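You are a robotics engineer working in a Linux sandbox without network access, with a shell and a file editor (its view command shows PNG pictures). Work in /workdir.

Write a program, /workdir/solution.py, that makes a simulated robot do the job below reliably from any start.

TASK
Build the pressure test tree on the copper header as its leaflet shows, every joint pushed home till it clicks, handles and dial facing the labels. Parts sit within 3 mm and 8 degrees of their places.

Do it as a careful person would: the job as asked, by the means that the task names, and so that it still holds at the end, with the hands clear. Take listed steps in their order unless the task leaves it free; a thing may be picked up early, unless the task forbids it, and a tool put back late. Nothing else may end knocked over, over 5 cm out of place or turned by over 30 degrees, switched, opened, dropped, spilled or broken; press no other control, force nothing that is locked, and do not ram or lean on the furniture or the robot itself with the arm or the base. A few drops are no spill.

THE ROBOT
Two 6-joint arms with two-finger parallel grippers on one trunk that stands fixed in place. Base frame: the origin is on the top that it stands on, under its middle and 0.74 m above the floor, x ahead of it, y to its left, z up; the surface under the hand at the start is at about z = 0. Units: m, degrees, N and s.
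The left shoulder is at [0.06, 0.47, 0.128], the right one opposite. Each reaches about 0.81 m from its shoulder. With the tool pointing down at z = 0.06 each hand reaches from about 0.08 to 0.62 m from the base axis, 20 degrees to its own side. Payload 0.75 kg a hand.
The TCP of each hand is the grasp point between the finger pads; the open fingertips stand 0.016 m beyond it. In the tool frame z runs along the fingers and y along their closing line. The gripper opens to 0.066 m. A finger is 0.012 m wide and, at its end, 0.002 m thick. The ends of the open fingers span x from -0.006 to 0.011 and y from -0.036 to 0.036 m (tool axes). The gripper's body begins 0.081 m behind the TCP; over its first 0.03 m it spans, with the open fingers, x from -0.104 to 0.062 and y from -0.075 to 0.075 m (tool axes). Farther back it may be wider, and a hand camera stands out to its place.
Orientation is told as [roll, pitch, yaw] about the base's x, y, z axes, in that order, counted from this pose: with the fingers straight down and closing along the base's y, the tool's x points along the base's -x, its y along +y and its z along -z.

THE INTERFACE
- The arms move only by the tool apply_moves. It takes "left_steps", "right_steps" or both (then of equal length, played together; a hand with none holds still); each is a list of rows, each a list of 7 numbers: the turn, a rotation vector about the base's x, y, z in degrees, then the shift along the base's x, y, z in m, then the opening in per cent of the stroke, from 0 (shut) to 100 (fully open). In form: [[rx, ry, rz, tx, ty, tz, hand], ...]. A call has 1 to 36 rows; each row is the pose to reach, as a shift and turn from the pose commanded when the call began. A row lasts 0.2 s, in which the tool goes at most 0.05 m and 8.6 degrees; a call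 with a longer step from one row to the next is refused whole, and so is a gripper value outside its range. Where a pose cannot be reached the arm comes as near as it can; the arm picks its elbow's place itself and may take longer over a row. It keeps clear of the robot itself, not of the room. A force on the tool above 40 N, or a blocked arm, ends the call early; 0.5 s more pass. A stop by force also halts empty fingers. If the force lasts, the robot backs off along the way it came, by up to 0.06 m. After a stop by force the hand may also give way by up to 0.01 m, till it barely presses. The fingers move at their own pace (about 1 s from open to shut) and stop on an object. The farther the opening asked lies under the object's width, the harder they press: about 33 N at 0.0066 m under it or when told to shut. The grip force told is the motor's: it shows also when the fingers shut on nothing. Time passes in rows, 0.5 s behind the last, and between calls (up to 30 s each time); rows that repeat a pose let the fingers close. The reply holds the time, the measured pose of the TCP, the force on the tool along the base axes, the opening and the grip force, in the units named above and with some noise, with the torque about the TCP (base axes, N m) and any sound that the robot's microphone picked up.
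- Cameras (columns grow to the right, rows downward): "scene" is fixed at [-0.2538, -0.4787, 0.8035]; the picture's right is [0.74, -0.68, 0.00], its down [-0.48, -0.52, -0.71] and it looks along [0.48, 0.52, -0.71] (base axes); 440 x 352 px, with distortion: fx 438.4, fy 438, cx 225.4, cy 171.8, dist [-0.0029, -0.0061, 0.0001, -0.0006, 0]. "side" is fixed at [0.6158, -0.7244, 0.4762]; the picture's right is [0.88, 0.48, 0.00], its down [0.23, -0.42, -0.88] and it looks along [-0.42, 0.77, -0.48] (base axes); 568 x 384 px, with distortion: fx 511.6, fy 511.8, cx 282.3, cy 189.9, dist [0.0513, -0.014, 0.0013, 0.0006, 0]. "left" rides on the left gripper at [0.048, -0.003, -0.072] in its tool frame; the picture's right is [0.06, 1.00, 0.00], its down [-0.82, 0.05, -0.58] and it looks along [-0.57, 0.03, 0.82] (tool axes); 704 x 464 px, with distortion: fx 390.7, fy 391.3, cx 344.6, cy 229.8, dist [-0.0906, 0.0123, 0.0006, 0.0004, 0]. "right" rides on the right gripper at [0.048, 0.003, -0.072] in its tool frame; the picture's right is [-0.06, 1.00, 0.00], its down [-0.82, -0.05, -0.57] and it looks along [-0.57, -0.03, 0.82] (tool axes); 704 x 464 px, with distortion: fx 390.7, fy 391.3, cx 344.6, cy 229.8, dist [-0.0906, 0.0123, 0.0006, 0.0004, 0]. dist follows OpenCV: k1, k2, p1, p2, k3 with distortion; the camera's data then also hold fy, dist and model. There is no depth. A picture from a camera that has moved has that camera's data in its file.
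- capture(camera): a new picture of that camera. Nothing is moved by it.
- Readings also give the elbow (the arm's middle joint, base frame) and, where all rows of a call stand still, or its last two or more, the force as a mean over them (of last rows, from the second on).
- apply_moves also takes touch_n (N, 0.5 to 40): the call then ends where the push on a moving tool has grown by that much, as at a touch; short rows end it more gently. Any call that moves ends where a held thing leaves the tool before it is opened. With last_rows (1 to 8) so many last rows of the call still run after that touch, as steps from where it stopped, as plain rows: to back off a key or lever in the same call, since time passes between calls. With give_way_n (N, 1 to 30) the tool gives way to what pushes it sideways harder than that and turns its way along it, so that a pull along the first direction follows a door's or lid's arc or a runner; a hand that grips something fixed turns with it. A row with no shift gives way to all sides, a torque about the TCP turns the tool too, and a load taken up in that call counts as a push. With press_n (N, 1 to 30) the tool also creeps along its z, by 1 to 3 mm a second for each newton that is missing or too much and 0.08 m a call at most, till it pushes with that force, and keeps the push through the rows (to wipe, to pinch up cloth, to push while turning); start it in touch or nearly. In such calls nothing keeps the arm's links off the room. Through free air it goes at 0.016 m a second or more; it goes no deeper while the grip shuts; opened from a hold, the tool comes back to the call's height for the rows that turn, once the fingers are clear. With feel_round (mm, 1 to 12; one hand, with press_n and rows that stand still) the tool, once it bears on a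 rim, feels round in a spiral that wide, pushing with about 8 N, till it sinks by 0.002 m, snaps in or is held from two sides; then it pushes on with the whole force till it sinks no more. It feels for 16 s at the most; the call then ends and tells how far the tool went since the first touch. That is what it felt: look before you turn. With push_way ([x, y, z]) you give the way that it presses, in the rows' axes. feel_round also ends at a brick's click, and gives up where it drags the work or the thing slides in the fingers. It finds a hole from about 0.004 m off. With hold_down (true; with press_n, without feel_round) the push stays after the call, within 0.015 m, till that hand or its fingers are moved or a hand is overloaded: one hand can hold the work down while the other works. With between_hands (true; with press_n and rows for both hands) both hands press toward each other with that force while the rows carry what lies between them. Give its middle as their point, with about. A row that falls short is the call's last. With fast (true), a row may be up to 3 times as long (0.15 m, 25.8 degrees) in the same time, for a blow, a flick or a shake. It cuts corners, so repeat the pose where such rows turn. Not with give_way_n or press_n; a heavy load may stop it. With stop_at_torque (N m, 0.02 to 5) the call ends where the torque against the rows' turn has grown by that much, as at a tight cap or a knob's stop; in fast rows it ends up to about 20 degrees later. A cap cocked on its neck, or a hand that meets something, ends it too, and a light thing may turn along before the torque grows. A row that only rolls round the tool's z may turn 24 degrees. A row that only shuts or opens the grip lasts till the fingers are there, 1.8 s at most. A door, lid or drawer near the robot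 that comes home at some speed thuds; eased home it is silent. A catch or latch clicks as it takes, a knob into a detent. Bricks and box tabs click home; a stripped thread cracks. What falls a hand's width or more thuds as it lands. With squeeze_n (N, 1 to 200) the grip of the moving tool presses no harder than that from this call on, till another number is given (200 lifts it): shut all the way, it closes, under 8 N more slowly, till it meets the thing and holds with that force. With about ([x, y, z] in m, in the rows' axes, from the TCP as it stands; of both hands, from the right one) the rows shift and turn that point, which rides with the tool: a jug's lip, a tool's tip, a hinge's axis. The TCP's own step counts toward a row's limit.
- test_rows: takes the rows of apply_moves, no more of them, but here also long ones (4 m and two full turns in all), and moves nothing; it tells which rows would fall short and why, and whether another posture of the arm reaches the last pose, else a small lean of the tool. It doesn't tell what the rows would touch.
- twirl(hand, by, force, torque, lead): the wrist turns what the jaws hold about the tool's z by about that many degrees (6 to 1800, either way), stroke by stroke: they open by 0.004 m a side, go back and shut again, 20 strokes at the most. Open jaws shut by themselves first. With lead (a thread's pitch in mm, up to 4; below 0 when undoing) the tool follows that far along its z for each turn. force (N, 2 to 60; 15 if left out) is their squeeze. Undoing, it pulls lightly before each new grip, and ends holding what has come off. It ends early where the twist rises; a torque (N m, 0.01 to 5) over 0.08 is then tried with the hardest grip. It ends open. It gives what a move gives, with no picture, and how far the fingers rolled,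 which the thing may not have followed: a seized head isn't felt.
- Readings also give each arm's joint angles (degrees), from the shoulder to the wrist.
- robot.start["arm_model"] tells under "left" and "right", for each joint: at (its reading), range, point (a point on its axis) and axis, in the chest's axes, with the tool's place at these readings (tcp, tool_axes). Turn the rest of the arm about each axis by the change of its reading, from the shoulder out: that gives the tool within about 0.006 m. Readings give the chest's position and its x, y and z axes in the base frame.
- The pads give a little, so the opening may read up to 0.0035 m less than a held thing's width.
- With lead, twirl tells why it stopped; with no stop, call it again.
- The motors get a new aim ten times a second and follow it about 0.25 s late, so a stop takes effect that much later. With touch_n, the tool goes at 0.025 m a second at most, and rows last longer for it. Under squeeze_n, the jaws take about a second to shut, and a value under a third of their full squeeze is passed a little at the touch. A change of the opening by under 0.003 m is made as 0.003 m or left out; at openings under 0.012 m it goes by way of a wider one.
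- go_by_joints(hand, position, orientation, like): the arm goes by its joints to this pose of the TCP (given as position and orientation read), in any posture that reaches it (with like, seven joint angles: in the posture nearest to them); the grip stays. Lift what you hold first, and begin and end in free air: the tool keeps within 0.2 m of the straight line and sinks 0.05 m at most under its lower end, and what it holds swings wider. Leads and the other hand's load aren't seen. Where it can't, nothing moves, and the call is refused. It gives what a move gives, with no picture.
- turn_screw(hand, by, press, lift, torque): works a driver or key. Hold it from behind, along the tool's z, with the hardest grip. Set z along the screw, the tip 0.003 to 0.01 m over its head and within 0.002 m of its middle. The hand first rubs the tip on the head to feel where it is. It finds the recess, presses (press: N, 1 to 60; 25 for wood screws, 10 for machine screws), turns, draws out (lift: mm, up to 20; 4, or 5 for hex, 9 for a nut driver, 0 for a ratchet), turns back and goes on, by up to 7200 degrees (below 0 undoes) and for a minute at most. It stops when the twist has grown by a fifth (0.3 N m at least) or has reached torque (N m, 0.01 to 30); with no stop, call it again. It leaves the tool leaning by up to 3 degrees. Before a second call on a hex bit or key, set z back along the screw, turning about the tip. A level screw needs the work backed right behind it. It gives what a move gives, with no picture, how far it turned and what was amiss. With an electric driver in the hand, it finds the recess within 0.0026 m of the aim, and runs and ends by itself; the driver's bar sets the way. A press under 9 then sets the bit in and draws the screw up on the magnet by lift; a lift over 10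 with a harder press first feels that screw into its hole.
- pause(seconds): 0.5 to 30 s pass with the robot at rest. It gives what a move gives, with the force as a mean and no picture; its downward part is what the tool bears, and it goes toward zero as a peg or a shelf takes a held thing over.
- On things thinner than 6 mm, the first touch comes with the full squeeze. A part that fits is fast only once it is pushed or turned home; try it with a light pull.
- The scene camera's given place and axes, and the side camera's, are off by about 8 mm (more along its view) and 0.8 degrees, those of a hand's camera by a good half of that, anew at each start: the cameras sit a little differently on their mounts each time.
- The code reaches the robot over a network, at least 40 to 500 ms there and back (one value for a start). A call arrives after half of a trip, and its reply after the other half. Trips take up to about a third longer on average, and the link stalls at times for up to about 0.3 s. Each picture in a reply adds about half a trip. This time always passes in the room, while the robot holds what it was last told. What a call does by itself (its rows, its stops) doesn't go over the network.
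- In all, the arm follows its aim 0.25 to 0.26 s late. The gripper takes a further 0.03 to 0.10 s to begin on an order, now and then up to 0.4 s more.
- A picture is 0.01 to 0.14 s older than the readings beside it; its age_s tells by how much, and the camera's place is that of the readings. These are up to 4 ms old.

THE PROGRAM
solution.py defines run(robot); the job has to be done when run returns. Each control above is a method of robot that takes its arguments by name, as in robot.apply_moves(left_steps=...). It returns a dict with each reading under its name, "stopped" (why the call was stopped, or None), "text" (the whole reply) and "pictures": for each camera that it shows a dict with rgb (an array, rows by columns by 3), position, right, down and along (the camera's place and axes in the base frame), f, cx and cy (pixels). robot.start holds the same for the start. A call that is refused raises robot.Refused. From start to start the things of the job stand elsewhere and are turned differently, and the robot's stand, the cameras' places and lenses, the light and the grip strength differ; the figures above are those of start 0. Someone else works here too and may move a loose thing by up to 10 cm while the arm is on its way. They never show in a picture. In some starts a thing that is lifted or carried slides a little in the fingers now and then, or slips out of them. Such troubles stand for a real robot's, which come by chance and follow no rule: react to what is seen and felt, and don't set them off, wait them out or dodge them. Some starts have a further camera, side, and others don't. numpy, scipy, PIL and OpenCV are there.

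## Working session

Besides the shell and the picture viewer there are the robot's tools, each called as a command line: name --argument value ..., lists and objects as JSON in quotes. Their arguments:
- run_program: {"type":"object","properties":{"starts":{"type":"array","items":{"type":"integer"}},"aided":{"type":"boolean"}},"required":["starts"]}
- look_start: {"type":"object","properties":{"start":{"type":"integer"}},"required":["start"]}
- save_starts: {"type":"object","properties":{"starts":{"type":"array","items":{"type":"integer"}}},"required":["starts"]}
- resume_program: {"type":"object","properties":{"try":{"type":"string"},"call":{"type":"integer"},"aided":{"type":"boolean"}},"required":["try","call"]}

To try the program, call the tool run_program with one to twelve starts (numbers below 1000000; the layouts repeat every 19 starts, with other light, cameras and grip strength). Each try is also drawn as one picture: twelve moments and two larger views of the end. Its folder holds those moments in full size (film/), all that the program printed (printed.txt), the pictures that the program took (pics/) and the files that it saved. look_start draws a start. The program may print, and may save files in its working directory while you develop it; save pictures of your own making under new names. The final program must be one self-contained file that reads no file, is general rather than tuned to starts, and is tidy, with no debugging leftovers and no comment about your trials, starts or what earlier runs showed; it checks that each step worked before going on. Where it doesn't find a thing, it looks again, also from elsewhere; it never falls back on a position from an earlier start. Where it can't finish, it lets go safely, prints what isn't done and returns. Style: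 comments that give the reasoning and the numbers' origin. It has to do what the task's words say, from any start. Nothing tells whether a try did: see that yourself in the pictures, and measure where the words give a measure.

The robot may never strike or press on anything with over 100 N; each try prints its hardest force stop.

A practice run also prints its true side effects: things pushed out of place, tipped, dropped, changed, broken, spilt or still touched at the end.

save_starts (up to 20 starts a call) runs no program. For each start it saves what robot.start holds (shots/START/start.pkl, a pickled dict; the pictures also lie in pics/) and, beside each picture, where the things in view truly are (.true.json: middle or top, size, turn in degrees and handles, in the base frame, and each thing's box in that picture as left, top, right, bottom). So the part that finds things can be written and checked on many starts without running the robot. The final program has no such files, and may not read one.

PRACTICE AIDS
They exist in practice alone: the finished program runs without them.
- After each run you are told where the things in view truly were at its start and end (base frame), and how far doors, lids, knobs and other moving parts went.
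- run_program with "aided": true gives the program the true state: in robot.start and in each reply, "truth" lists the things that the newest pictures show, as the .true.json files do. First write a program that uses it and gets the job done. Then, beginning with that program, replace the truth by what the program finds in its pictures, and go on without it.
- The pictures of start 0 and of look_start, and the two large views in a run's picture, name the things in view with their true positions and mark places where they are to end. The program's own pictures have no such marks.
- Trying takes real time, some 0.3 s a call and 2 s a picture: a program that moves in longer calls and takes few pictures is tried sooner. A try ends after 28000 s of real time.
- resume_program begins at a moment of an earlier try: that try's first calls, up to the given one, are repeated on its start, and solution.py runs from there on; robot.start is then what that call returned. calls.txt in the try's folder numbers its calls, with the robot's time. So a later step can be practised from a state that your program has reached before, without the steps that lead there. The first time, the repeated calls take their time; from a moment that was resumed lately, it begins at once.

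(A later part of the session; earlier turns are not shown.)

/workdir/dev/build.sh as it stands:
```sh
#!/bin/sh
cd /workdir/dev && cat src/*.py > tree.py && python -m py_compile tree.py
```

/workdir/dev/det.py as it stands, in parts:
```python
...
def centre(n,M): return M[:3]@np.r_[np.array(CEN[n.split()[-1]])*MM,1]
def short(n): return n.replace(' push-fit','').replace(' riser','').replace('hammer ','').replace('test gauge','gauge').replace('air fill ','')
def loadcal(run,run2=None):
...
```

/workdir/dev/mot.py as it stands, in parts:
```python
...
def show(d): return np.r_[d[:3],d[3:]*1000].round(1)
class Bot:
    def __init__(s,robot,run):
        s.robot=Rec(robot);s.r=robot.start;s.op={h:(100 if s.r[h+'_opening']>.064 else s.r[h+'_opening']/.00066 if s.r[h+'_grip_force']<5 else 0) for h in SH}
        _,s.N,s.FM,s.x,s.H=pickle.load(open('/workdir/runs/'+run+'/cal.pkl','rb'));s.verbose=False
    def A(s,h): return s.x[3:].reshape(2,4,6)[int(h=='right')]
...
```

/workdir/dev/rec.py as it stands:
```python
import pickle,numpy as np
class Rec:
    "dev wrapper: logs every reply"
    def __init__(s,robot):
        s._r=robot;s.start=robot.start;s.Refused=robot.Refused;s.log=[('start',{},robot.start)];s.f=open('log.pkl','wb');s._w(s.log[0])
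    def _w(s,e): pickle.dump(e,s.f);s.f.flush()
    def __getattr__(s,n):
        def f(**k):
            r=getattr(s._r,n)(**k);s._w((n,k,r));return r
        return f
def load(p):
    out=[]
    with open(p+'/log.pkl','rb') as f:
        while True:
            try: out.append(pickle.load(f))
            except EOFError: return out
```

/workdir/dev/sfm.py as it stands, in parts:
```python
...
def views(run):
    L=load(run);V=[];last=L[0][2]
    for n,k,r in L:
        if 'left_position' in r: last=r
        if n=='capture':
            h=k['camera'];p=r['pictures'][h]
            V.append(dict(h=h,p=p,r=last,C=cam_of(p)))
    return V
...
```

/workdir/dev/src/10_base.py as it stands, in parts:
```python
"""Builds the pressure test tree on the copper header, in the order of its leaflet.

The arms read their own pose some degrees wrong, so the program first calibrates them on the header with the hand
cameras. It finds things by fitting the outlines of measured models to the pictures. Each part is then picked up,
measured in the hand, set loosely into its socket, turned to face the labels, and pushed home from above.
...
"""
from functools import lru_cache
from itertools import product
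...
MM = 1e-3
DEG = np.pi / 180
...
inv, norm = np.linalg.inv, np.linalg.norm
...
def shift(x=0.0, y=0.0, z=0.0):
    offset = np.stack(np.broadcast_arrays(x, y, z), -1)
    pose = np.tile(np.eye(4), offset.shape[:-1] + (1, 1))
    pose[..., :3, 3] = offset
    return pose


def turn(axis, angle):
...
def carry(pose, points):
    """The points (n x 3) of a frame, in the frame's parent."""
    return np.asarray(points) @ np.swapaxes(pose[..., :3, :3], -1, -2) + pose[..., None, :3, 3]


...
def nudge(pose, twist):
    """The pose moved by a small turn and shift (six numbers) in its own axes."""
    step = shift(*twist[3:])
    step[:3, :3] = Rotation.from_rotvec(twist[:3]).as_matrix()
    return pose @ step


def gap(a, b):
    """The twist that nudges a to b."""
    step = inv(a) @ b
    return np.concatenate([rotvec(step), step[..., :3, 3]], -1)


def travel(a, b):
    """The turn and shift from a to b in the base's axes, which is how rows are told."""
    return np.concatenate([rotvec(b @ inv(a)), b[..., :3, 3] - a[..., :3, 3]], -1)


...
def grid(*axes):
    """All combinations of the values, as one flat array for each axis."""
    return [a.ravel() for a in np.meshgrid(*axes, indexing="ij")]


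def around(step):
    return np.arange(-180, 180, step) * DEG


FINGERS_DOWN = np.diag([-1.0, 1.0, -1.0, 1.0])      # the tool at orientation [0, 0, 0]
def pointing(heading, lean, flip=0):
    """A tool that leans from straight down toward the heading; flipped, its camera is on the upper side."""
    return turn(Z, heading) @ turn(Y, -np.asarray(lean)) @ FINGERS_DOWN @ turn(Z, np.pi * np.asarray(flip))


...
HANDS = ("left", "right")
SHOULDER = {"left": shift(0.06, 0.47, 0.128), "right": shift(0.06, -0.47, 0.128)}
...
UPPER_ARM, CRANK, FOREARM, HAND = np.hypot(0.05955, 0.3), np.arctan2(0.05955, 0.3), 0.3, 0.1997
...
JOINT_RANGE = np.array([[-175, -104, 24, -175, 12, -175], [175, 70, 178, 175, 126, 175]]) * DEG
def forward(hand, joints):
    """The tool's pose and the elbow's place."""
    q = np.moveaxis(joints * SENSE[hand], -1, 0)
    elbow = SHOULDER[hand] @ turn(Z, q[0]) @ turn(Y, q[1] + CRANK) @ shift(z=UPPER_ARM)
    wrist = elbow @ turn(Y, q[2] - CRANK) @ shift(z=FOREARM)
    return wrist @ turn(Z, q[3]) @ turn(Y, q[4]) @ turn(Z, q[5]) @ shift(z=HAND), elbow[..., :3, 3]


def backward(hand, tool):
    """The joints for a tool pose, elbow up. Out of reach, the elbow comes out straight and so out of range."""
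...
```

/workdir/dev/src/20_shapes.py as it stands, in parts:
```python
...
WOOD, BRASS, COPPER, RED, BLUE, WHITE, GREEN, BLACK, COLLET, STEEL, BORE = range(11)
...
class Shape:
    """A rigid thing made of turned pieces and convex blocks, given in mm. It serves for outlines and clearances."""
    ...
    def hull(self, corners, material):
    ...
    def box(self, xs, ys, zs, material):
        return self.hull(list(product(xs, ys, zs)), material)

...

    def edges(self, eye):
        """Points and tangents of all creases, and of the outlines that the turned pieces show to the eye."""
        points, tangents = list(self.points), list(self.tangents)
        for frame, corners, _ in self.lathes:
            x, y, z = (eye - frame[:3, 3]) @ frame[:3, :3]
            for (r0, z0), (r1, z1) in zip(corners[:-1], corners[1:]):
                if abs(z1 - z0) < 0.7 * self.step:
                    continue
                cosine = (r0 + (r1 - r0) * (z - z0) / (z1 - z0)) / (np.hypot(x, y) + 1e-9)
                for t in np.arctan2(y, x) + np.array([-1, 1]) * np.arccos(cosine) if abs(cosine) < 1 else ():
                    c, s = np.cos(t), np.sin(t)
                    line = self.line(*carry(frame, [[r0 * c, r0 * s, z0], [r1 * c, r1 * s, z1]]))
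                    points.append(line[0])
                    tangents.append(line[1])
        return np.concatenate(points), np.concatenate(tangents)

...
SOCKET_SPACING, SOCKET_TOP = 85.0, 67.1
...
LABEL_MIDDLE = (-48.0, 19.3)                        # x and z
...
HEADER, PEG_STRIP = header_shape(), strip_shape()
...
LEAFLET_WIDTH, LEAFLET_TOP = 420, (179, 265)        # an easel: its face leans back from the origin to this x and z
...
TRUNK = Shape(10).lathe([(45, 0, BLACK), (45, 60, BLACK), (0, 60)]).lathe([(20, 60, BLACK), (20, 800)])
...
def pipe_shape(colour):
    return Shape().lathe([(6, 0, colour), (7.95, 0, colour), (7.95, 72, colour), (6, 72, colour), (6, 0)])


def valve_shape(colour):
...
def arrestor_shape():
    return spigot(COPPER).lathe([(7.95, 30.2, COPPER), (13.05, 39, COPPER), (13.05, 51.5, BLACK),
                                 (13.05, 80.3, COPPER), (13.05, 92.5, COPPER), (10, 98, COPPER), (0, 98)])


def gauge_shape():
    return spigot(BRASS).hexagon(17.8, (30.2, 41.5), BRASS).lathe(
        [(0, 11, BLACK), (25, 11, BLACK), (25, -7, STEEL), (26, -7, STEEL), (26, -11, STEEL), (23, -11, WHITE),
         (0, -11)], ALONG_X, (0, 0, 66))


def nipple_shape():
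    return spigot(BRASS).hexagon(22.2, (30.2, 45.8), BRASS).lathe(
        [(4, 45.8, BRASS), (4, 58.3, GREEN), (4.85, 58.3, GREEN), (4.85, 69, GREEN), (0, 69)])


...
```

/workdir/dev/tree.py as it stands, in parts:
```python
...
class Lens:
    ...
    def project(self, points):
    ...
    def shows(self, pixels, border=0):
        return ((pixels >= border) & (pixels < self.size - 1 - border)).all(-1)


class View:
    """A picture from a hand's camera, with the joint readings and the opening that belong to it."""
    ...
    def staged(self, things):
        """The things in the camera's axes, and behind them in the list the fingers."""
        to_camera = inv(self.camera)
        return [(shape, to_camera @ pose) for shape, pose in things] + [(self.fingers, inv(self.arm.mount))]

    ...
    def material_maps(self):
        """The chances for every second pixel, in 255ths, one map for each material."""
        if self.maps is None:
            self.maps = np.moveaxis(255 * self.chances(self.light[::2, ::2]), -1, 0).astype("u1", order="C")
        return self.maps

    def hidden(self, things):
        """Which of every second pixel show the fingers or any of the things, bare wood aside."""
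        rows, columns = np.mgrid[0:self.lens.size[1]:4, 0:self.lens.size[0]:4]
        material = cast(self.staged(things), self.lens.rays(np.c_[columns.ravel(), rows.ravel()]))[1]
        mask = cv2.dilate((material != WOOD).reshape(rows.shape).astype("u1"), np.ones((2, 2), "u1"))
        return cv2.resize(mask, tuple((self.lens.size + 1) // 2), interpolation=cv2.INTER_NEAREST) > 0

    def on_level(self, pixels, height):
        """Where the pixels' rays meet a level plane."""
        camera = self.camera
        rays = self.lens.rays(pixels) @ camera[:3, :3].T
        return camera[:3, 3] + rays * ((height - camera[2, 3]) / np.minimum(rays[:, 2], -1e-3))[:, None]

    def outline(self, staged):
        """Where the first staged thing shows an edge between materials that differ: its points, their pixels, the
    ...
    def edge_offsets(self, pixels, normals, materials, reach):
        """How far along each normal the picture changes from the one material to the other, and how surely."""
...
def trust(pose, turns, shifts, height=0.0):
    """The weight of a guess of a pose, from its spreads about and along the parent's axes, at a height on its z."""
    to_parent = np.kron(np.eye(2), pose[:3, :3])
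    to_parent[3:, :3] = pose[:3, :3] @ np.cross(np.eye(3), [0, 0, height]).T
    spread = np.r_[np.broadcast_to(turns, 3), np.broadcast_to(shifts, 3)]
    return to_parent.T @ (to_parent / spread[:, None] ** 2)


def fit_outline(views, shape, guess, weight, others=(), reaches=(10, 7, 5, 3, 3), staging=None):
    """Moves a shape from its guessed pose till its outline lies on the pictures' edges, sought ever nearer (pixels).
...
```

```bash
cd /workdir; cat > dev/src/25_parts.py <<'E'
# ------------------------------------------------------------------------------------------------------------ parts

# Heights over the bench, in mm, at which the joints of a finished stack open: each part goes 20 mm deep.
JOINT_DEPTH = 20.0
PIPE_TOP = SOCKET_TOP - JOINT_DEPTH + 72
VALVE_TOP = PIPE_TOP - JOINT_DEPTH + 70
PLAY = 1.7 * MM                                     # a part that has not clicked yet rests this much higher


def lying(height, middle, rolls=(0,), rise=0):
    """Poses on the bench, about the middle of the part; unrolled, its -x side is up."""
    return [shift(z=height * MM) @ turn(Y, (90 - rise) * DEG) @ turn(Z, roll * DEG) @ shift(z=-middle * MM)
            for roll in rolls]


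class Kind:
    """What parts of one sort share.

    holds: where the fingers can take it, as height on its axis, width there (mm), headings about it, and dislike.
    rests: how it can lie about.   keyed: it must face the labels.   reversible: its two ends are alike.
    """

    def __init__(self, length, middle, mouth, holds, rests, keyed=False, reversible=False):
        self.length, self.middle, self.mouth = length * MM, middle * MM, mouth * MM
        self.holds, self.rests, self.keyed, self.reversible = holds, rests, keyed, reversible


ANY_SIDE, FACES, RIM = around(15), np.array([-90, 90]) * DEG, np.array([0, 180]) * DEG
PIPE = Kind(72, 36, SOCKET_TOP, [(58, 15.9, ANY_SIDE, 0), (42, 15.9, ANY_SIDE, 0.2)],
            [np.eye(4), *lying(8, 36)], reversible=True)
VALVE = Kind(70, 35, PIPE_TOP, [(35, 30.2, ANY_SIDE, 0), (13, 27, ANY_SIDE, 0.3), (57, 27, ANY_SIDE, 0.4)],
             [np.eye(4), *lying(15, 35, (-72, -50, -25, 0, 25, 50, 72))], keyed=True, reversible=True)
ARRESTOR = Kind(98, 60, VALVE_TOP, [(55, 26.1, ANY_SIDE, 0), (75, 26.1, ANY_SIDE, 0.3)], lying(13, 60))
GAUGE = Kind(92, 66, VALVE_TOP, [(66, 51, RIM, 0), (70, 22, FACES, 0)], lying(11, 66, (0, 180)), keyed=True)
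NIPPLE = Kind(69, 38, VALVE_TOP, [(38, 24, ANY_SIDE, 0)], lying(11, 38, rise=6))


class Part:
    def __init__(self, name, kind, shape, stack):
        self.name, self.kind, self.shape, self.stack = name, kind, shape, stack
        self.pose = None                            # None while it is not known where it is
        self.seated = self.home = False

    def middle(self, pose=None):
        return (self.pose if pose is None else pose)[..., :3, :] @ [0, 0, self.kind.middle, 1]


def parts_in_order():
    """The leaflet's steps: pipes, valves of the same colours, arrestor on HOT, gauge on COLD, nipple on RETURN."""
    colours = {"red": RED, "blue": BLUE, "white": WHITE}
    return [*(Part(f"{name} pipe", PIPE, pipe_shape(colour), colour) for name, colour in colours.items()),
            *(Part(f"{name} valve", VALVE, valve_shape(colour), colour) for name, colour in colours.items()),
            Part("arrestor", ARRESTOR, arrestor_shape(), RED), Part("gauge", GAUGE, gauge_shape(), BLUE),
            Part("nipple", NIPPLE, nipple_shape(), WHITE)]


E
cat > dev/src/40_arm.py <<'E'
# ------------------------------------------------------------------------------------------------------------- arms

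STROKE = 66 * MM
FINGERTIP = np.array([4, 0, 16]) * MM               # the middle of the shut fingers' end, in the tool's axes
STIFFNESS = np.array([45, 240, 180, 40, 55, 12])    # N m / rad of the joints, from the force read against deflection


class Stuck(Exception):
    """The job cannot go on."""


class Link:
    """The robot, its latest readings, and the sounds heard since they were last asked for."""

    def __init__(self, robot):
        self.robot, self.readings, self.sounds = robot, robot.start, ""

    def call(self, control, **arguments):
        self.readings = getattr(self.robot, control)(**arguments)
        self.sounds += f" {self.readings.get('heard') or ''}"
        return self.readings["stopped"]

    def clicked(self):
        sounds, self.sounds = self.sounds, ""
        return "snap" in sounds or "click" in sounds


def camera_pose(picture):
    pose = shift(*picture["position"])
    pose[:3, :3] = Rotation.from_matrix(np.transpose([picture[a] for a in ("right", "down", "along")])).as_matrix()
    return pose


class Arm:
    """Joints are always told as they read. Tool poses are true ones: the calibrated offsets lie between the two."""

    def __init__(self, link, hand):
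        self.link, self.hand = link, hand
        picture = link.readings["pictures"][hand]
        self.lens = Lens(picture)
        self.told_mount = self.mount = inv(self.read_pose) @ camera_pose(picture)
        self.offsets = np.zeros(6)
        self.asked_opening = self.opening

    def reading(self, name):
        return np.array(self.link.readings[f"{self.hand}_{name}"], dtype=float)

    @property
    def read_pose(self):
        pose = shift(*self.reading("position"))
        pose[:3, :3] = Rotation.from_euler("xyz", self.reading("orientation") * DEG).as_matrix()
        return pose @ FINGERS_DOWN

    @property
    def joints(self):
        return backward(self.hand, self.read_pose)

    @property
    def tool(self):
        return self.tool_at(self.joints)

    @property
    def opening(self):
        return float(self.reading("opening"))

    def tool_at(self, joints):
        return forward(self.hand, joints + self.offsets)[0]

    def joints_for(self, tool):
        return backward(self.hand, tool) - self.offsets

    def look(self):
        picture = self.link.robot.capture(camera=self.hand)["pictures"][self.hand]
        return View(self, picture, backward(self.hand, camera_pose(picture) @ inv(self.told_mount)), self.opening)

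    def play(self, steps, **options):
        """Plays turns and shifts as rows; tells why the call was stopped, if it was."""
        percent = float(np.clip(100 * self.asked_opening / STROKE, 0, 100))
        rows = [[*map(float, np.r_[step[:3] / DEG, step[3:]]), percent] for step in steps]
        return self.link.call("apply_moves", **{f"{self.hand}_steps": rows}, **options)

    def ramp(self, step, **options):
        """One straight step, in rows of 15 mm and 5 degrees at most, and a row in which the arm catches up."""
        n = min(2 + int(max(norm(step[:3]) / (5 * DEG), norm(step[3:]) / (15 * MM))), 35)
        return self.play(np.outer(np.r_[1:n + 1, n] / n, step), **options)

    def set_opening(self, opening):
        if opening != self.asked_opening or abs(self.opening - opening) > 3 * MM:
            self.asked_opening = opening
            self.play(np.zeros((1, 6)))

    def way_to(self, tool):
        """Steps are counted from the pose read, not the one commanded: the arm's sag then drops out."""
        return travel(self.read_pose, forward(self.hand, self.joints_for(tool))[0])

    def follow(self, path, pace):
        """Runs along closely spaced joint values, in rows of at most pace (m) and 6 degrees."""
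        poses = forward(self.hand, path)[0]
        steps = travel(poses[:-1], poses[1:])
        rows = np.r_[0, np.cumsum(np.max([norm(steps[:, :3], axis=1) / (6 * DEG), norm(steps[:, 3:], axis=1) / pace,
                                          abs(np.diff(path, axis=0)).max(1) / (9 * DEG)], 0))]
        marks = np.linspace(0, rows[-1], int(rows[-1]) + 2)
        poses = forward(self.hand, np.stack([np.interp(marks, rows, joint) for joint in path.T], 1))[0]
        for first in range(0, len(poses) - 1, 36):
            stopped = self.play(travel(poses[first], poses[first + 1:first + 37]))
            if stopped:
                return stopped
        return None

    def close_in(self, tool, way, stations):
        """Comes to a pose along a direction, by stops at these distances before it (mm), correcting at each.

        The shoulder has 1.3 degrees of friction play, so the tool is never sent back the way it came. Each move also
        scatters by about 1 mm, so only part of a small sideways error is taken out at a time.
        """
        for distance in [*stations, 0, 0, 0, 0, 0]:
            step = self.way_to(shift(*(-distance * MM * way)) @ tool)
            ahead = step[3:] @ way
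            step[3:] -= ahead * way
            if distance == 0 and ahead < 1.2 * MM:
                return None
            if norm(step[3:]) < 3 * MM:
                step *= 0.7
            step[3:] += max(ahead, 0) * way
            stopped = self.ramp(step)
            if stopped:
                return stopped
            if self.reading("wrist_force") @ way < -12:
                return "touch"
        return None

    def step_for(self, force, point):
        """The step of the command that lets the soft joints bear this force at a point without the tool moving."""
        joints = self.joints
        slopes = travel(forward(self.hand, joints)[0], forward(self.hand, joints + 1e-6 * np.eye(6))[0]) / 1e-6
        return -(slopes @ np.r_[np.cross(point - self.tool[:3, 3], force), force] / STIFFNESS) @ slopes


# ------------------------------------------------------------------------------------------------------- clearances

def box_points(xs, ys, zs, step=19):
    return np.c_[tuple(grid(*(np.linspace(*span, 2 + int(np.ptp(span) / step)) for span in (xs, ys, zs))))] * MM


# The gripper's body in the tool's axes, from pictures that the other hand took: rails, motor, the two cameras with
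# their struts. Wrist and arm are balls.
BODY = np.concatenate([box_points((-22, 22), (-75, 75), (-104, -68), 23), box_points((-38, 30), (-22, 22), (-135, -84), 35),
                       box_points((-106, -58), (-21, 21), (-137, -92), 27), box_points((40, 62), (-11, 11), (-94, -72), 23),
                       np.array([[-115, -21, -124], [-115, 21, -124]]) * MM])
WRIST_RADIUS = 38 * MM


def finger_points(opening):
    z = np.array([16, 11, 5, -2, -10, -20, -32, -45, -60])[:, None, None, None]
    depth = 16 - z
    x = -0.9 - 0.365 * depth + np.array([0, 0.5, 1])[:, None, None] * (9.9 + 0.563 * depth + 7 * (z < -40))
    y = opening / MM / 2 + np.concatenate([0.1 * depth, np.minimum(1.9 + 0.43 * depth, 29)], -2)
    return np.stack(np.broadcast_arrays(x, y * np.array([-1, 1]), z), -1).reshape(-1, 3) * MM


# Columns of a table of clearances, with the least that will do for a hand at work and what is ample. Fingers may
# nudge a loose part. The body keeps above all that may lie flat on the bench unseen.
TIPS_BENCH, TIPS_FIXED, TIPS_LOOSE, BODY_BENCH, BODY_THINGS, LOAD, SLACK = range(7)
LEAST = np.array([2 * MM, 1 * MM, -4 * MM, 38 * MM, 9 * MM, 6 * MM, 3 * DEG])
AMPLE = np.array([5 * MM, 7 * MM, 5 * MM, 55 * MM, 30 * MM, 20 * MM, 16 * DEG])


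def slack(joints):
    return np.minimum(joints - JOINT_RANGE[0], JOINT_RANGE[1] - joints).min(-1)


def clearances(arm, joints, opening, things, load=None):
    """For each row of joints, how far fingers, body and load (points in the tool's axes) keep from the things.

    things: shape, pose, whether it is loose, and a margin to keep from it.
    """
    tool, elbow = forward(arm.hand, joints + arm.offsets)
    wrist = tool[:, :3, 3] - HAND * tool[:, :3, Z]
    balls = [wrist + 0.04 * tool[:, :3, Z], *(wrist + share * (elbow - wrist) for share in (0, 0.15, 0.3, 0.5, 0.75, 1))]
    groups = [(carry(tool, finger_points(opening)), 0, TIPS_FIXED, TIPS_BENCH), (carry(tool, BODY), 0, BODY_THINGS, BODY_BENCH),
              (np.stack(balls, 1), WRIST_RADIUS, BODY_THINGS, BODY_BENCH)]
    if load is not None:
        groups.append((carry(tool, load), 0, LOAD, LOAD))
    table = np.ones((len(joints), len(LEAST)))
    table[:, SLACK] = slack(joints)
    for points, radius, column, bench in groups:
        table[:, bench] = np.minimum(table[:, bench], points[..., Z].min(1) - radius)
        low, high = points.min(1) - radius, points.max(1) + radius
        for shape, pose, loose, margin in things:
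            bounds = carry(pose, shape.bounds)
            near = np.flatnonzero(((low < bounds.max(0) + margin + 0.035) & (high > bounds.min(0) - margin - 0.035)).all(1))
            if len(near):
                local = (points[near].reshape(-1, 3) - pose[:3, 3]) @ pose[:3, :3]
                distance = shape.distance(local).reshape(len(near), -1).min(1) - radius - margin
                into = TIPS_LOOSE if loose and column == TIPS_FIXED else column
                table[near, into] = np.minimum(table[near, into], distance)
    return table


def strain(table):
    """0 where all clearances are ample, 1 more for each that is at its least, and infinite beyond that."""
    want = np.maximum(AMPLE - table, 0) / (AMPLE - LEAST)
    return np.where((want > 1).any(-1), np.inf, (want ** 2).sum(-1))


def find_path(arm, goal, things, load, random):
    """Closely spaced joint values from where the arm is to the goal, or None.

    The way is straight in the joints, or leads over stops at which the shoulder has lifted the arm, or over chance
    ones. It should widen its clearance from that of its two ends to 30 mm; failing that, keep what they have.
    """
    start, lift = arm.joints, np.eye(6)[1] * DEG
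    ways = [[start - a * lift, goal - b * lift] for a, b in sorted(product((0, 7, 15, 28), repeat=2), key=sum)]
    ways += [[start - 7 * lift, np.clip((start + goal) / 2 - 15 * lift + random.normal(0, 25 * DEG, 6), *JOINT_RANGE),
              goal - 7 * lift] for _ in range(40)]
    best, best_room = None, -4 * MM
    for way in ways:
        stops = [start, *way, goal]
        path = np.concatenate([np.linspace(a, b, 2 + int(abs(b - a).max() / (1.5 * DEG))) for a, b in zip(stops, stops[1:])])
        table = clearances(arm, path, arm.opening, things, load)
        table[:, BODY_BENCH] -= 25 * MM
        room = table[:, :SLACK].min(1)
        gone = np.r_[0, np.cumsum(norm(np.diff(arm.tool_at(path)[:, :3, 3], axis=0), axis=1))]
        if (room > np.minimum(np.minimum(room[0] + 0.2 * gone, room[-1] + 0.2 * (gone[-1] - gone)), 30 * MM) - 3 * MM).all():
            return path
        spare = room.min() - min(room[0], room[-1], 18 * MM)
        if spare > best_room:
            best, best_room = path, spare
    return best


E
python - <<'E'
s=open('/workdir/dev/src/20_shapes.py').read()
s=s.replace('''    def edges(self, eye):''','''    @cached_property
    def bounds(self):
        points = np.concatenate(self.points)
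        return np.array(list(product(*zip(points.min(0), points.max(0)))))

    def edges(self, eye):''')
open('/workdir/dev/src/20_shapes.py','w').write(s)
s=open('/workdir/dev/src/10_base.py').read()
s=s.replace('import lru_cache','import cached_property, lru_cache')
open('/workdir/dev/src/10_base.py','w').write(s)
E
cat > dev/src/50_calibrate.py <<'E'
# ------------------------------------------------------------------------------------------------------ calibration

def fit_in_camera(view, shape, guess, turns, shifts, reaches):
    """Fits a pose in the camera's own axes, behind the fingers; this does not lean on the arm's readings."""
    fingers = (view.fingers, inv(view.arm.mount))
    return fit_outline([view], shape, guess, trust(guess, turns, shifts), reaches=reaches,
                       staging=lambda pose: [(shape, pose), fingers])


def measure_mount(arm, views):
    """Finds the camera's true place on the hand from the fingers' outlines. It may be off by 14 mm, or 40 pixels."""
    fingers, guess = views[0].fingers, inv(arm.told_mount)
    pose, _, found, _ = fit_outline(views, fingers, guess, trust(guess, 0.3 * DEG, 5 * MM),
                                    reaches=(40, 30, 20, 12, 8, 5, 3, 3), staging=lambda pose: [(fingers, pose)])
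    if found < 0.4:
        return False
    arm.seen_mount = arm.mount = inv(pose)
    return True


def patches(view, material):
    mask = cv2.morphologyEx((view.material_maps()[material] > 127).astype("u1"), cv2.MORPH_CLOSE, np.ones((5, 5), "u1"))
    _, _, stats, middles = cv2.connectedComponentsWithStats(mask)
    return 2 * middles[1:][stats[1:, cv2.CC_STAT_AREA] >= 25]


def sight_header(view, expected=None):
    """Measures the header in a picture, starting from its expected pose or from a red and a blue label."""
    guesses, to_camera = [], inv(view.camera)
    if expected is not None:
        guesses.append((to_camera @ expected, 2 * DEG, 8 * MM, (10, 8, 5, 3, 3)))
    elif len(patches(view, RED)) and len(patches(view, BLUE)):
        labels = (view.on_level(patches(view, colour), LABEL_MIDDLE[1] * MM) for colour in (RED, BLUE))
        for red, blue in product(*labels):
            if abs(norm(red - blue) - SOCKET_SPACING * MM) < 20 * MM:
                pose = (shift(*(red + blue)[:2] / 2) @ turn(Z, np.arctan2(*(red - blue)[1::-1]) - np.pi / 2)
                        @ shift(-LABEL_MIDDLE[0] * MM, -SOCKET_SPACING / 2 * MM))
                guesses.append((to_camera @ pose, 3.5 * DEG, 15 * MM, (16, 12, 10, 8, 5, 3, 3)))
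    view.header, most = None, 200                   # outline points that must be found
    for guess in guesses:
        pose, known, found, length = fit_in_camera(view, HEADER, *guess)
        if found > 0.5 and found * length > most:
            view.header, most = (pose, known), found * length


def calibrate(arms, views):
    """Finds each arm's joint offsets and camera mount, and the one level header that all pictures show.

    Constant offsets explain the pose error to 0.3 mm. Gives the header's pose and the views that agree with it.
    """
    views = [view for view in views if view.header]
    seen = np.array([view.header[0] for view in views])
    floor = np.diag([0.06 * DEG] * 3 + [0.2 * MM] * 3) ** 2
    whiten = np.array([np.linalg.cholesky(inv(inv(view.header[1] + np.eye(6)) + floor)).T for view in views])
    joints = np.array([view.joints for view in views])
    own = [np.array([view.arm is arm for view in views]) for arm in arms]

    def misses(x):
        cameras, beliefs = np.zeros_like(seen), []
        for arm, mine, (offsets, twist) in zip(arms, own, x[3:].reshape(-1, 2, 6)):
            arm.offsets, arm.mount = offsets, nudge(arm.seen_mount, twist)
            cameras[mine] = arm.tool_at(joints[mine]) @ arm.mount
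            beliefs += [offsets / (2.5 * DEG), gap(inv(arm.seen_mount), inv(arm.mount)) / np.repeat([0.25 * DEG, 0.5 * MM], 3)]
        header = shift(*x[:2]) @ turn(Z, x[2])
        return np.r_[(whiten @ gap(seen, inv(cameras) @ header)[..., None]).ravel(), np.concatenate(beliefs)]

    rough = np.array([view.camera for view in views]) @ seen
    x = np.r_[np.median(rough[:, :2, 3], 0), np.angle((rough[:, X, X] + 1j * rough[:, Y, X]).sum()),
              np.concatenate([np.r_[arm.offsets, np.zeros(6)] for arm in arms])]
    x = least_squares(misses, x, x_scale=0.01, loss="soft_l1", max_nfev=40).x
    agree = norm(misses(x)[:6 * len(views)].reshape(-1, 6), axis=1) < 10
    return shift(*x[:2]) @ turn(Z, x[2]), [view for view, good in zip(views, agree) if good]


E
cat > dev/src/70_job.py <<'E'
# ---------------------------------------------------------------------------------------------------------- the job

def slab(height):
    return Shape(100).box((-200, 800), (-900, 900), (-10, height), WOOD)


# Until things are found, the hands keep over all that can stand on the bench (pipes: 72 mm), and before a leaflet
# that is taken to run along the whole far side of the bench, from 0.4 m on.
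UNSEEN_PARTS = slab(85)
UNSEEN_LEAFLET = Shape(100).hull([(400 + x, y, z) for x, z in ((0, 0), LEAFLET_TOP, (400, 0), (400, LEAFLET_TOP[1]))
                                  for y in (-900, 900)], WHITE)
BENCH = np.c_[tuple(grid(np.arange(0.05, 0.56, 0.02), np.arange(-0.5, 0.51, 0.02), [0.015]))]


class Job:
    def __init__(self, robot):
        self.link = Link(robot)
        self.arms = [Arm(self.link, hand) for hand in HANDS]
        self.parts = parts_in_order()
        self.fixtures = {"trunk": (TRUNK, np.eye(4)), "leaflet": (UNSEEN_LEAFLET, np.eye(4)),
                         "unseen": (UNSEEN_PARTS, np.eye(4))}
        self.doubt = 30 * MM                        # how far from its reading a hand may be, till it is calibrated
        self.header = None
        self.random = np.random.default_rng(0)

    def obstacles(self, *but):
        things = [(shape, pose, False, 10 * MM if name in ("leaflet", "trunk") else 0)
                  for name, (shape, pose) in self.fixtures.items() if name not in but]
        things += [(part.shape, part.pose, not part.seated, 0) for part in self.parts
                   if part.pose is not None and part not in but]
        return [(shape, pose, loose, margin + self.doubt) for shape, pose, loose, margin in things]

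    # ---- getting about

    def parking(self, arm):
        """Straight before its own shoulder, where the other arm never comes."""
        return arm.joints_for(shift(0.27, SHOULDER[arm.hand][Y, 3], 0.26) @ FINGERS_DOWN)

    def park(self, arm):
        if abs(arm.joints - self.parking(arm)).max() > 8 * DEG:
            self.move(arm, self.parking(arm))

    def move(self, arm, goal, load=None, but=()):
        """Takes the arm through free air to these joints; tells whether it got there."""
        path = find_path(arm, goal, self.obstacles(*but), load, self.random)
        if path is None or arm.follow(path, 30 * MM if load is None else 20 * MM):
            return False
        return abs(arm.joints - goal).max() < 6 * DEG

    def go(self, arm, goal, **options):
        self.park(self.arms[self.arms[0] is arm])
        return self.move(arm, goal, **options)

    # ---- looking

    def viewpoints(self, arm, points, distances, most_lean):
        """Chance postures in which the arm's camera looks at some of the points, and which of them each one sees."""
        n, draw = 3000, self.random.uniform
        tool = pointing(draw(-np.pi, np.pi, n), draw(0, most_lean, n)) @ turn(Z, draw(-np.pi, np.pi, n))
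        # The fingers leave the upper part of the picture free, so the aim is a little above its middle.
        aimed = carry(tool @ arm.mount, [[0, -0.15, 1]] * draw(*distances, (n, 1, 1)))[:, 0]
        joints = arm.joints_for(shift(*(self.random.choice(points, n) - aimed).T) @ tool)
        joints = joints[slack(joints) > 8 * DEG][:500]
        table = clearances(arm, joints, STROKE, self.obstacles())
        joints = joints[(table[:, :SLACK].min(1) > 20 * MM)
                        & (abs(arm.tool_at(joints)[:, Y, 3] - SHOULDER[arm.hand][Y, 3]) < 0.65)]
        camera = arm.tool_at(joints) @ arm.mount
        seen = carry(inv(camera), points)
        pixels = arm.lens.project(seen)
        index = np.clip(pixels, 0, arm.lens.size - 1).astype(int) // 2
        sees = (arm.lens.shows(pixels, 25) & ~arm.blind[index[..., 1], index[..., 0]]
                & (norm(seen, axis=-1) < 1.2 * distances[1]))
        return joints, sees, (camera[:, None, Z, 3] - points[:, Z]) / norm(seen, axis=-1)

    def tour(self, stops):
        """Takes a picture at each of the (arm, joints), the nearest next."""
        views = []
        for arm in self.arms:
            left = [joints for owner, joints in stops if owner is arm]
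            while left:
                joints = left.pop(int(np.argmin(abs(left - arm.joints).max(1))))
                if self.go(arm, joints):
                    arm.set_opening(STROKE)
                    views.append(arm.look())
        return views

    def survey(self, points, distances=(0.24, 0.33), most=18):
        """Pictures that together show each of the points twice, from at least 45 degrees above."""
        options = [(arm, joints, sees & (steep > 0.7)) for arm in self.arms
                   for joints, sees, steep in zip(*self.viewpoints(arm, points, distances, 45 * DEG))]
        sights, wanted, stops = np.array([option[2] for option in options]), np.full(len(points), 2), []
        while options and len(stops) < most and (sights @ wanted).max() > 0.02 * len(points):
            best = (sights @ wanted).argmax()
            stops.append(options[best][:2])
            wanted = np.maximum(wanted - sights[best], 0)
            sights[best] = False
        return self.tour(stops)

    def header_views(self, arm, header, count):
        """Pictures of the header from postures that differ as much as may be, so that every joint's offset shows."""
        marks = carry(header, np.c_[tuple(grid([-48, 0], [-85, -42, 0, 42, 85], [35]))] * MM)
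        joints, sees, steep = self.viewpoints(arm, marks, (0.19, 0.3), 90 * DEG)
        joints = joints[(sees.mean(1) >= 0.8) & (steep.min(1) > 0.4)]
        chosen = list(joints[:1])
        while 0 < len(chosen) < count:
            chosen.append(joints[norm((joints[:, None] - chosen) * [2, 2, 2, 1, 1.5, 0.5], axis=2).min(1).argmax()])
        return self.tour([(arm, posture) for posture in chosen])

    def calibrate(self):
        """Surveys the bench, finds the header and calibrates both arms on it. Gives all the pictures."""
        for arm in self.arms:
            arm.set_opening(STROKE)
            arm.blind = cv2.dilate(arm.look().hidden([]).astype("u1"), np.ones((15, 15), "u1")) > 0
        views = []
        for _ in range(3):
            views += self.survey(BENCH)
            if all(measure_mount(arm, [view for view in views if view.arm is arm][-6:]) for arm in self.arms):
                for view in views:
                    sight_header(view)
                if any(view.header for view in views):
                    break
        else:
            raise Stuck("the header was not found")
        for _ in range(3):
            header, good = calibrate(self.arms, views)
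            short = [arm for arm in self.arms if sum(view.arm is arm for view in good) < 11]
            if not short:
                break
            for arm in short:
                fresh = self.header_views(arm, header, 10)
                for view in fresh:
                    sight_header(view)
                views += fresh
            header, _ = calibrate(self.arms, views)
            for view in views:
                sight_header(view, header)
        self.header, good = calibrate(self.arms, views)
        if min(sum(view.arm is arm for view in good) for arm in self.arms) < 6:
            raise Stuck("the arms could not be calibrated")
        self.fixtures["header"], self.doubt = (HEADER, self.header), 0
        return views


E
cat > dev/devrun.py <<'E'
"dev helpers: logging wrapper and replay"
import sys,pickle,time,numpy as np
from rec import Rec,load
import tree
from tree import *
np.set_printoptions(precision=2,suppress=True,linewidth=170)
def short(n): return n.replace(' push-fit','').replace(' riser','').replace('hammer ','').replace('test gauge','gauge').replace('air fill ','').replace('pressure test tree ','')
def dump(job,views,name='state.pkl'):
    pickle.dump(dict(arms=[(a.offsets,a.mount,a.seen_mount,a.told_mount) for a in job.arms],header=job.header,fixtures={k:v[1] for k,v in job.fixtures.items()},parts=[(p.pose,p.seated,p.home) for p in job.parts],n=len(views)),open(name,'wb'))
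class Still:
    def __init__(s,start): s.start=start
def restore(job,run):
    st=pickle.load(open(f'/workdir/runs/{run}/state.pkl','rb'))
    for a,v in zip(job.arms,st['arms']): a.offsets,a.mount,a.seen_mount,a.told_mount=v
    job.header=st['header'];job.fixtures['header']=(HEADER,job.header);job.doubt=0
    return st
def offline(run,limit=None):
    L=load('/workdir/runs/'+run);job=Job(Still(L[0][2]));st=restore(job,run);views=[];last=L[0][2]
    for n,k,r in L[1:]:
        if 'left_position' in r: last=r
        if n=='capture' and k['camera'] in HANDS and len(views)<(limit or st['n']+2):
            a=job.arms[HANDS.index(k['camera'])];p=r['pictures'][a.hand]
            views.append(View(a,p,backward(a.hand,camera_pose(p)@inv(a.told_mount)),last[a.hand+'_opening']));views[-1].rgb=p['rgb']
    return job,views[2:],{short(t['name']):t for t in L[0][2].get('truth',[])}
def draw(view,things,ks=None,S=1,im=None):
    import cv2
    im=cv2.resize(view.rgb[:,:,::-1].copy(),None,fx=S,fy=S,interpolation=cv2.INTER_CUBIC) if im is None else im
    for k in range(len(things)) if ks is None else ks:
        P,uv,n,m=view.outline(view.staged([things[k]]+things[:k]+things[k+1:]))
        if not len(P): continue
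        off,sc=view.edge_offsets(uv,n,m,3)
        for u,o,c in zip(uv,off,sc): cv2.circle(im,tuple(np.round(((u+.5)*S-.5)*16).astype(int)),12,(0,255,0) if c>0 and abs(o)<1.5 else (255,0,255),-1,cv2.LINE_AA,4)
    return im
E
cat > solution.py <<'E'
import sys; sys.path.insert(0,'/workdir/dev')
from devrun import *
def run(robot):
    t=time.process_time();job=Job(Rec(robot));views=job.calibrate();dump(job,views)
    print(len(views),[sum(bool(v.header) for v in views if v.arm is a) for a in job.arms],len(calibrate(job.arms,views)[1]),'hdr',job.header[:2,3]*1000,np.degrees(job.header[1,0]).round(2),'cpu',round(time.process_time()-t))
    for a in job.arms: print(a.offsets/DEG,gap(a.seen_mount,a.mount)/np.repeat([DEG,MM],3))
E
dev/build.sh
```

```text
(no output)
```

run_program --starts '[0,8]' --aided true

```text
start 0: the program ran to its end; ended at 184 s after 85 calls; force stops 0; side effects: none; picture: runs/016_start0/film.png
truly, at the start (base frame, m): red riser pipe middle [0.29, -0.192, 0.036], turned -90.0 degrees; red push-fit valve middle [0.185, 0.131, 0.017], turned 128.0 degrees; hammer arrestor middle [0.436, -0.226, 0.013], turned -33.0 degrees; blue riser pipe middle [0.22, -0.192, 0.036], turned -90.0 degrees; blue push-fit valve middle [0.146, 0.156, 0.017], turned 13.0 degrees; test gauge middle [0.09, -0.117, 0.011], turned 146.0 degrees; white riser pipe middle [0.36, -0.192, 0.036], turned -90.0 degrees; white push-fit valve middle [0.124, -0.061, 0.021], turned -158.0 degrees; air fill nipple middle [0.394, -0.055, 0.011], turned 58.0 degrees; pressure test tree leaflet middle [0.566, 0.058, 0.133], turned -88.0 degrees; shower trim plate middle [0.285, -0.48, 0.017], turned -90.0 degrees; shower lever middle [0.43,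 -0.488, 0.018], turned 180.0 degrees
truly, at the end (base frame, m): red riser pipe middle [0.29, -0.192, 0.036], turned -90.0 degrees; red push-fit valve middle [0.185, 0.131, 0.017], turned 128.0 degrees; hammer arrestor middle [0.436, -0.226, 0.013], turned -33.0 degrees; blue riser pipe middle [0.22, -0.192, 0.036], turned -90.0 degrees; blue push-fit valve middle [0.146, 0.156, 0.017], turned 13.0 degrees; test gauge middle [0.09, -0.117, 0.011], turned 146.0 degrees; white riser pipe middle [0.36, -0.192, 0.036], turned -90.0 degrees; white push-fit valve middle [0.124, -0.061, 0.021], turned -158.0 degrees; air fill nipple middle [0.394, -0.055, 0.011], turned 58.0 degrees; pressure test tree leaflet middle [0.566, 0.058, 0.133], turned -88.0 degrees
37 [12, 14] 26 hdr [301.79   0.5 ] -0.27 cpu 15
[ 0.86 -0.07  0.07 -1.75 -1.43 -2.67] [-0.19 -0.09 -0.04  0.97 -0.43  0.3 ]
[-0.54 -0.09  0.04  0.94  0.02  2.88] [-0.16  0.15  0.12  0.79  0.09  0.46]

start 8: the program ran to its end; ended at 211 s after 104 calls; force stops 0; side effects: none; picture: runs/016_start8/film.png
truly, at the start (base frame, m): red riser pipe middle [0.29, -0.092, 0.036], turned -90.0 degrees; red push-fit valve middle [0.424, 0.299, 0.021], turned 9.0 degrees; hammer arrestor middle [0.144, -0.004, 0.013], turned 171.0 degrees; blue riser pipe middle [0.22, -0.092, 0.036], turned -90.0 degrees; blue push-fit valve middle [0.087, 0.216, 0.02], turned -146.0 degrees; test gauge middle [0.172, 0.151, 0.011], turned 142.0 degrees; white riser pipe middle [0.36, -0.092, 0.036], turned -90.0 degrees; white push-fit valve middle [0.385, 0.073, 0.017], turned 71.0 degrees; air fill nipple middle [0.183, -0.208, 0.011], turned 110.0 degrees; pressure test tree leaflet middle [0.541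, 0.03, 0.133], turned -90.0 degrees; shower trim plate middle [0.285, -0.38, 0.017], turned -90.0 degrees; shower lever middle [0.43, -0.388, 0.018], turned 180.0 degrees
truly, at the end (base frame, m): red riser pipe middle [0.29, -0.092, 0.036], turned -90.0 degrees; red push-fit valve middle [0.424, 0.299, 0.021], turned 9.0 degrees; hammer arrestor middle [0.144, -0.004, 0.013], turned 171.0 degrees; blue riser pipe middle [0.22, -0.092, 0.036], turned -90.0 degrees; blue push-fit valve middle [0.087, 0.216, 0.02], turned -146.0 degrees; test gauge middle [0.172, 0.151, 0.011], turned 142.0 degrees; white riser pipe middle [0.36, -0.092, 0.036], turned -90.0 degrees; white push-fit valve middle [0.385, 0.073, 0.017], turned 71.0 degrees; air fill nipple middle [0.183, -0.208, 0.011], turned 110.0 degrees; pressure test tree leaflet middle [0.541, 0.03, 0.133], turned -90.0 degrees; shower trim plate middle [0.285, -0.38, 0.017], turned -90.0 degrees; shower lever middle [0.43, -0.388, 0.018], turned 180.0 degrees
46 [14, 19] 33 hdr [310.18 101.27] 0.25 cpu 21
[-1.43 -0.16  0.11  3.08 -2.05 -0.54] [-0.05 -0.13 -0.09  0.91  1.13  0.86]
[-0.88  0.12 -0.08  2.33 -2.21 -0.18] [-0.28  0.04  0.03 -0.09  1.22 -0.05]
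```

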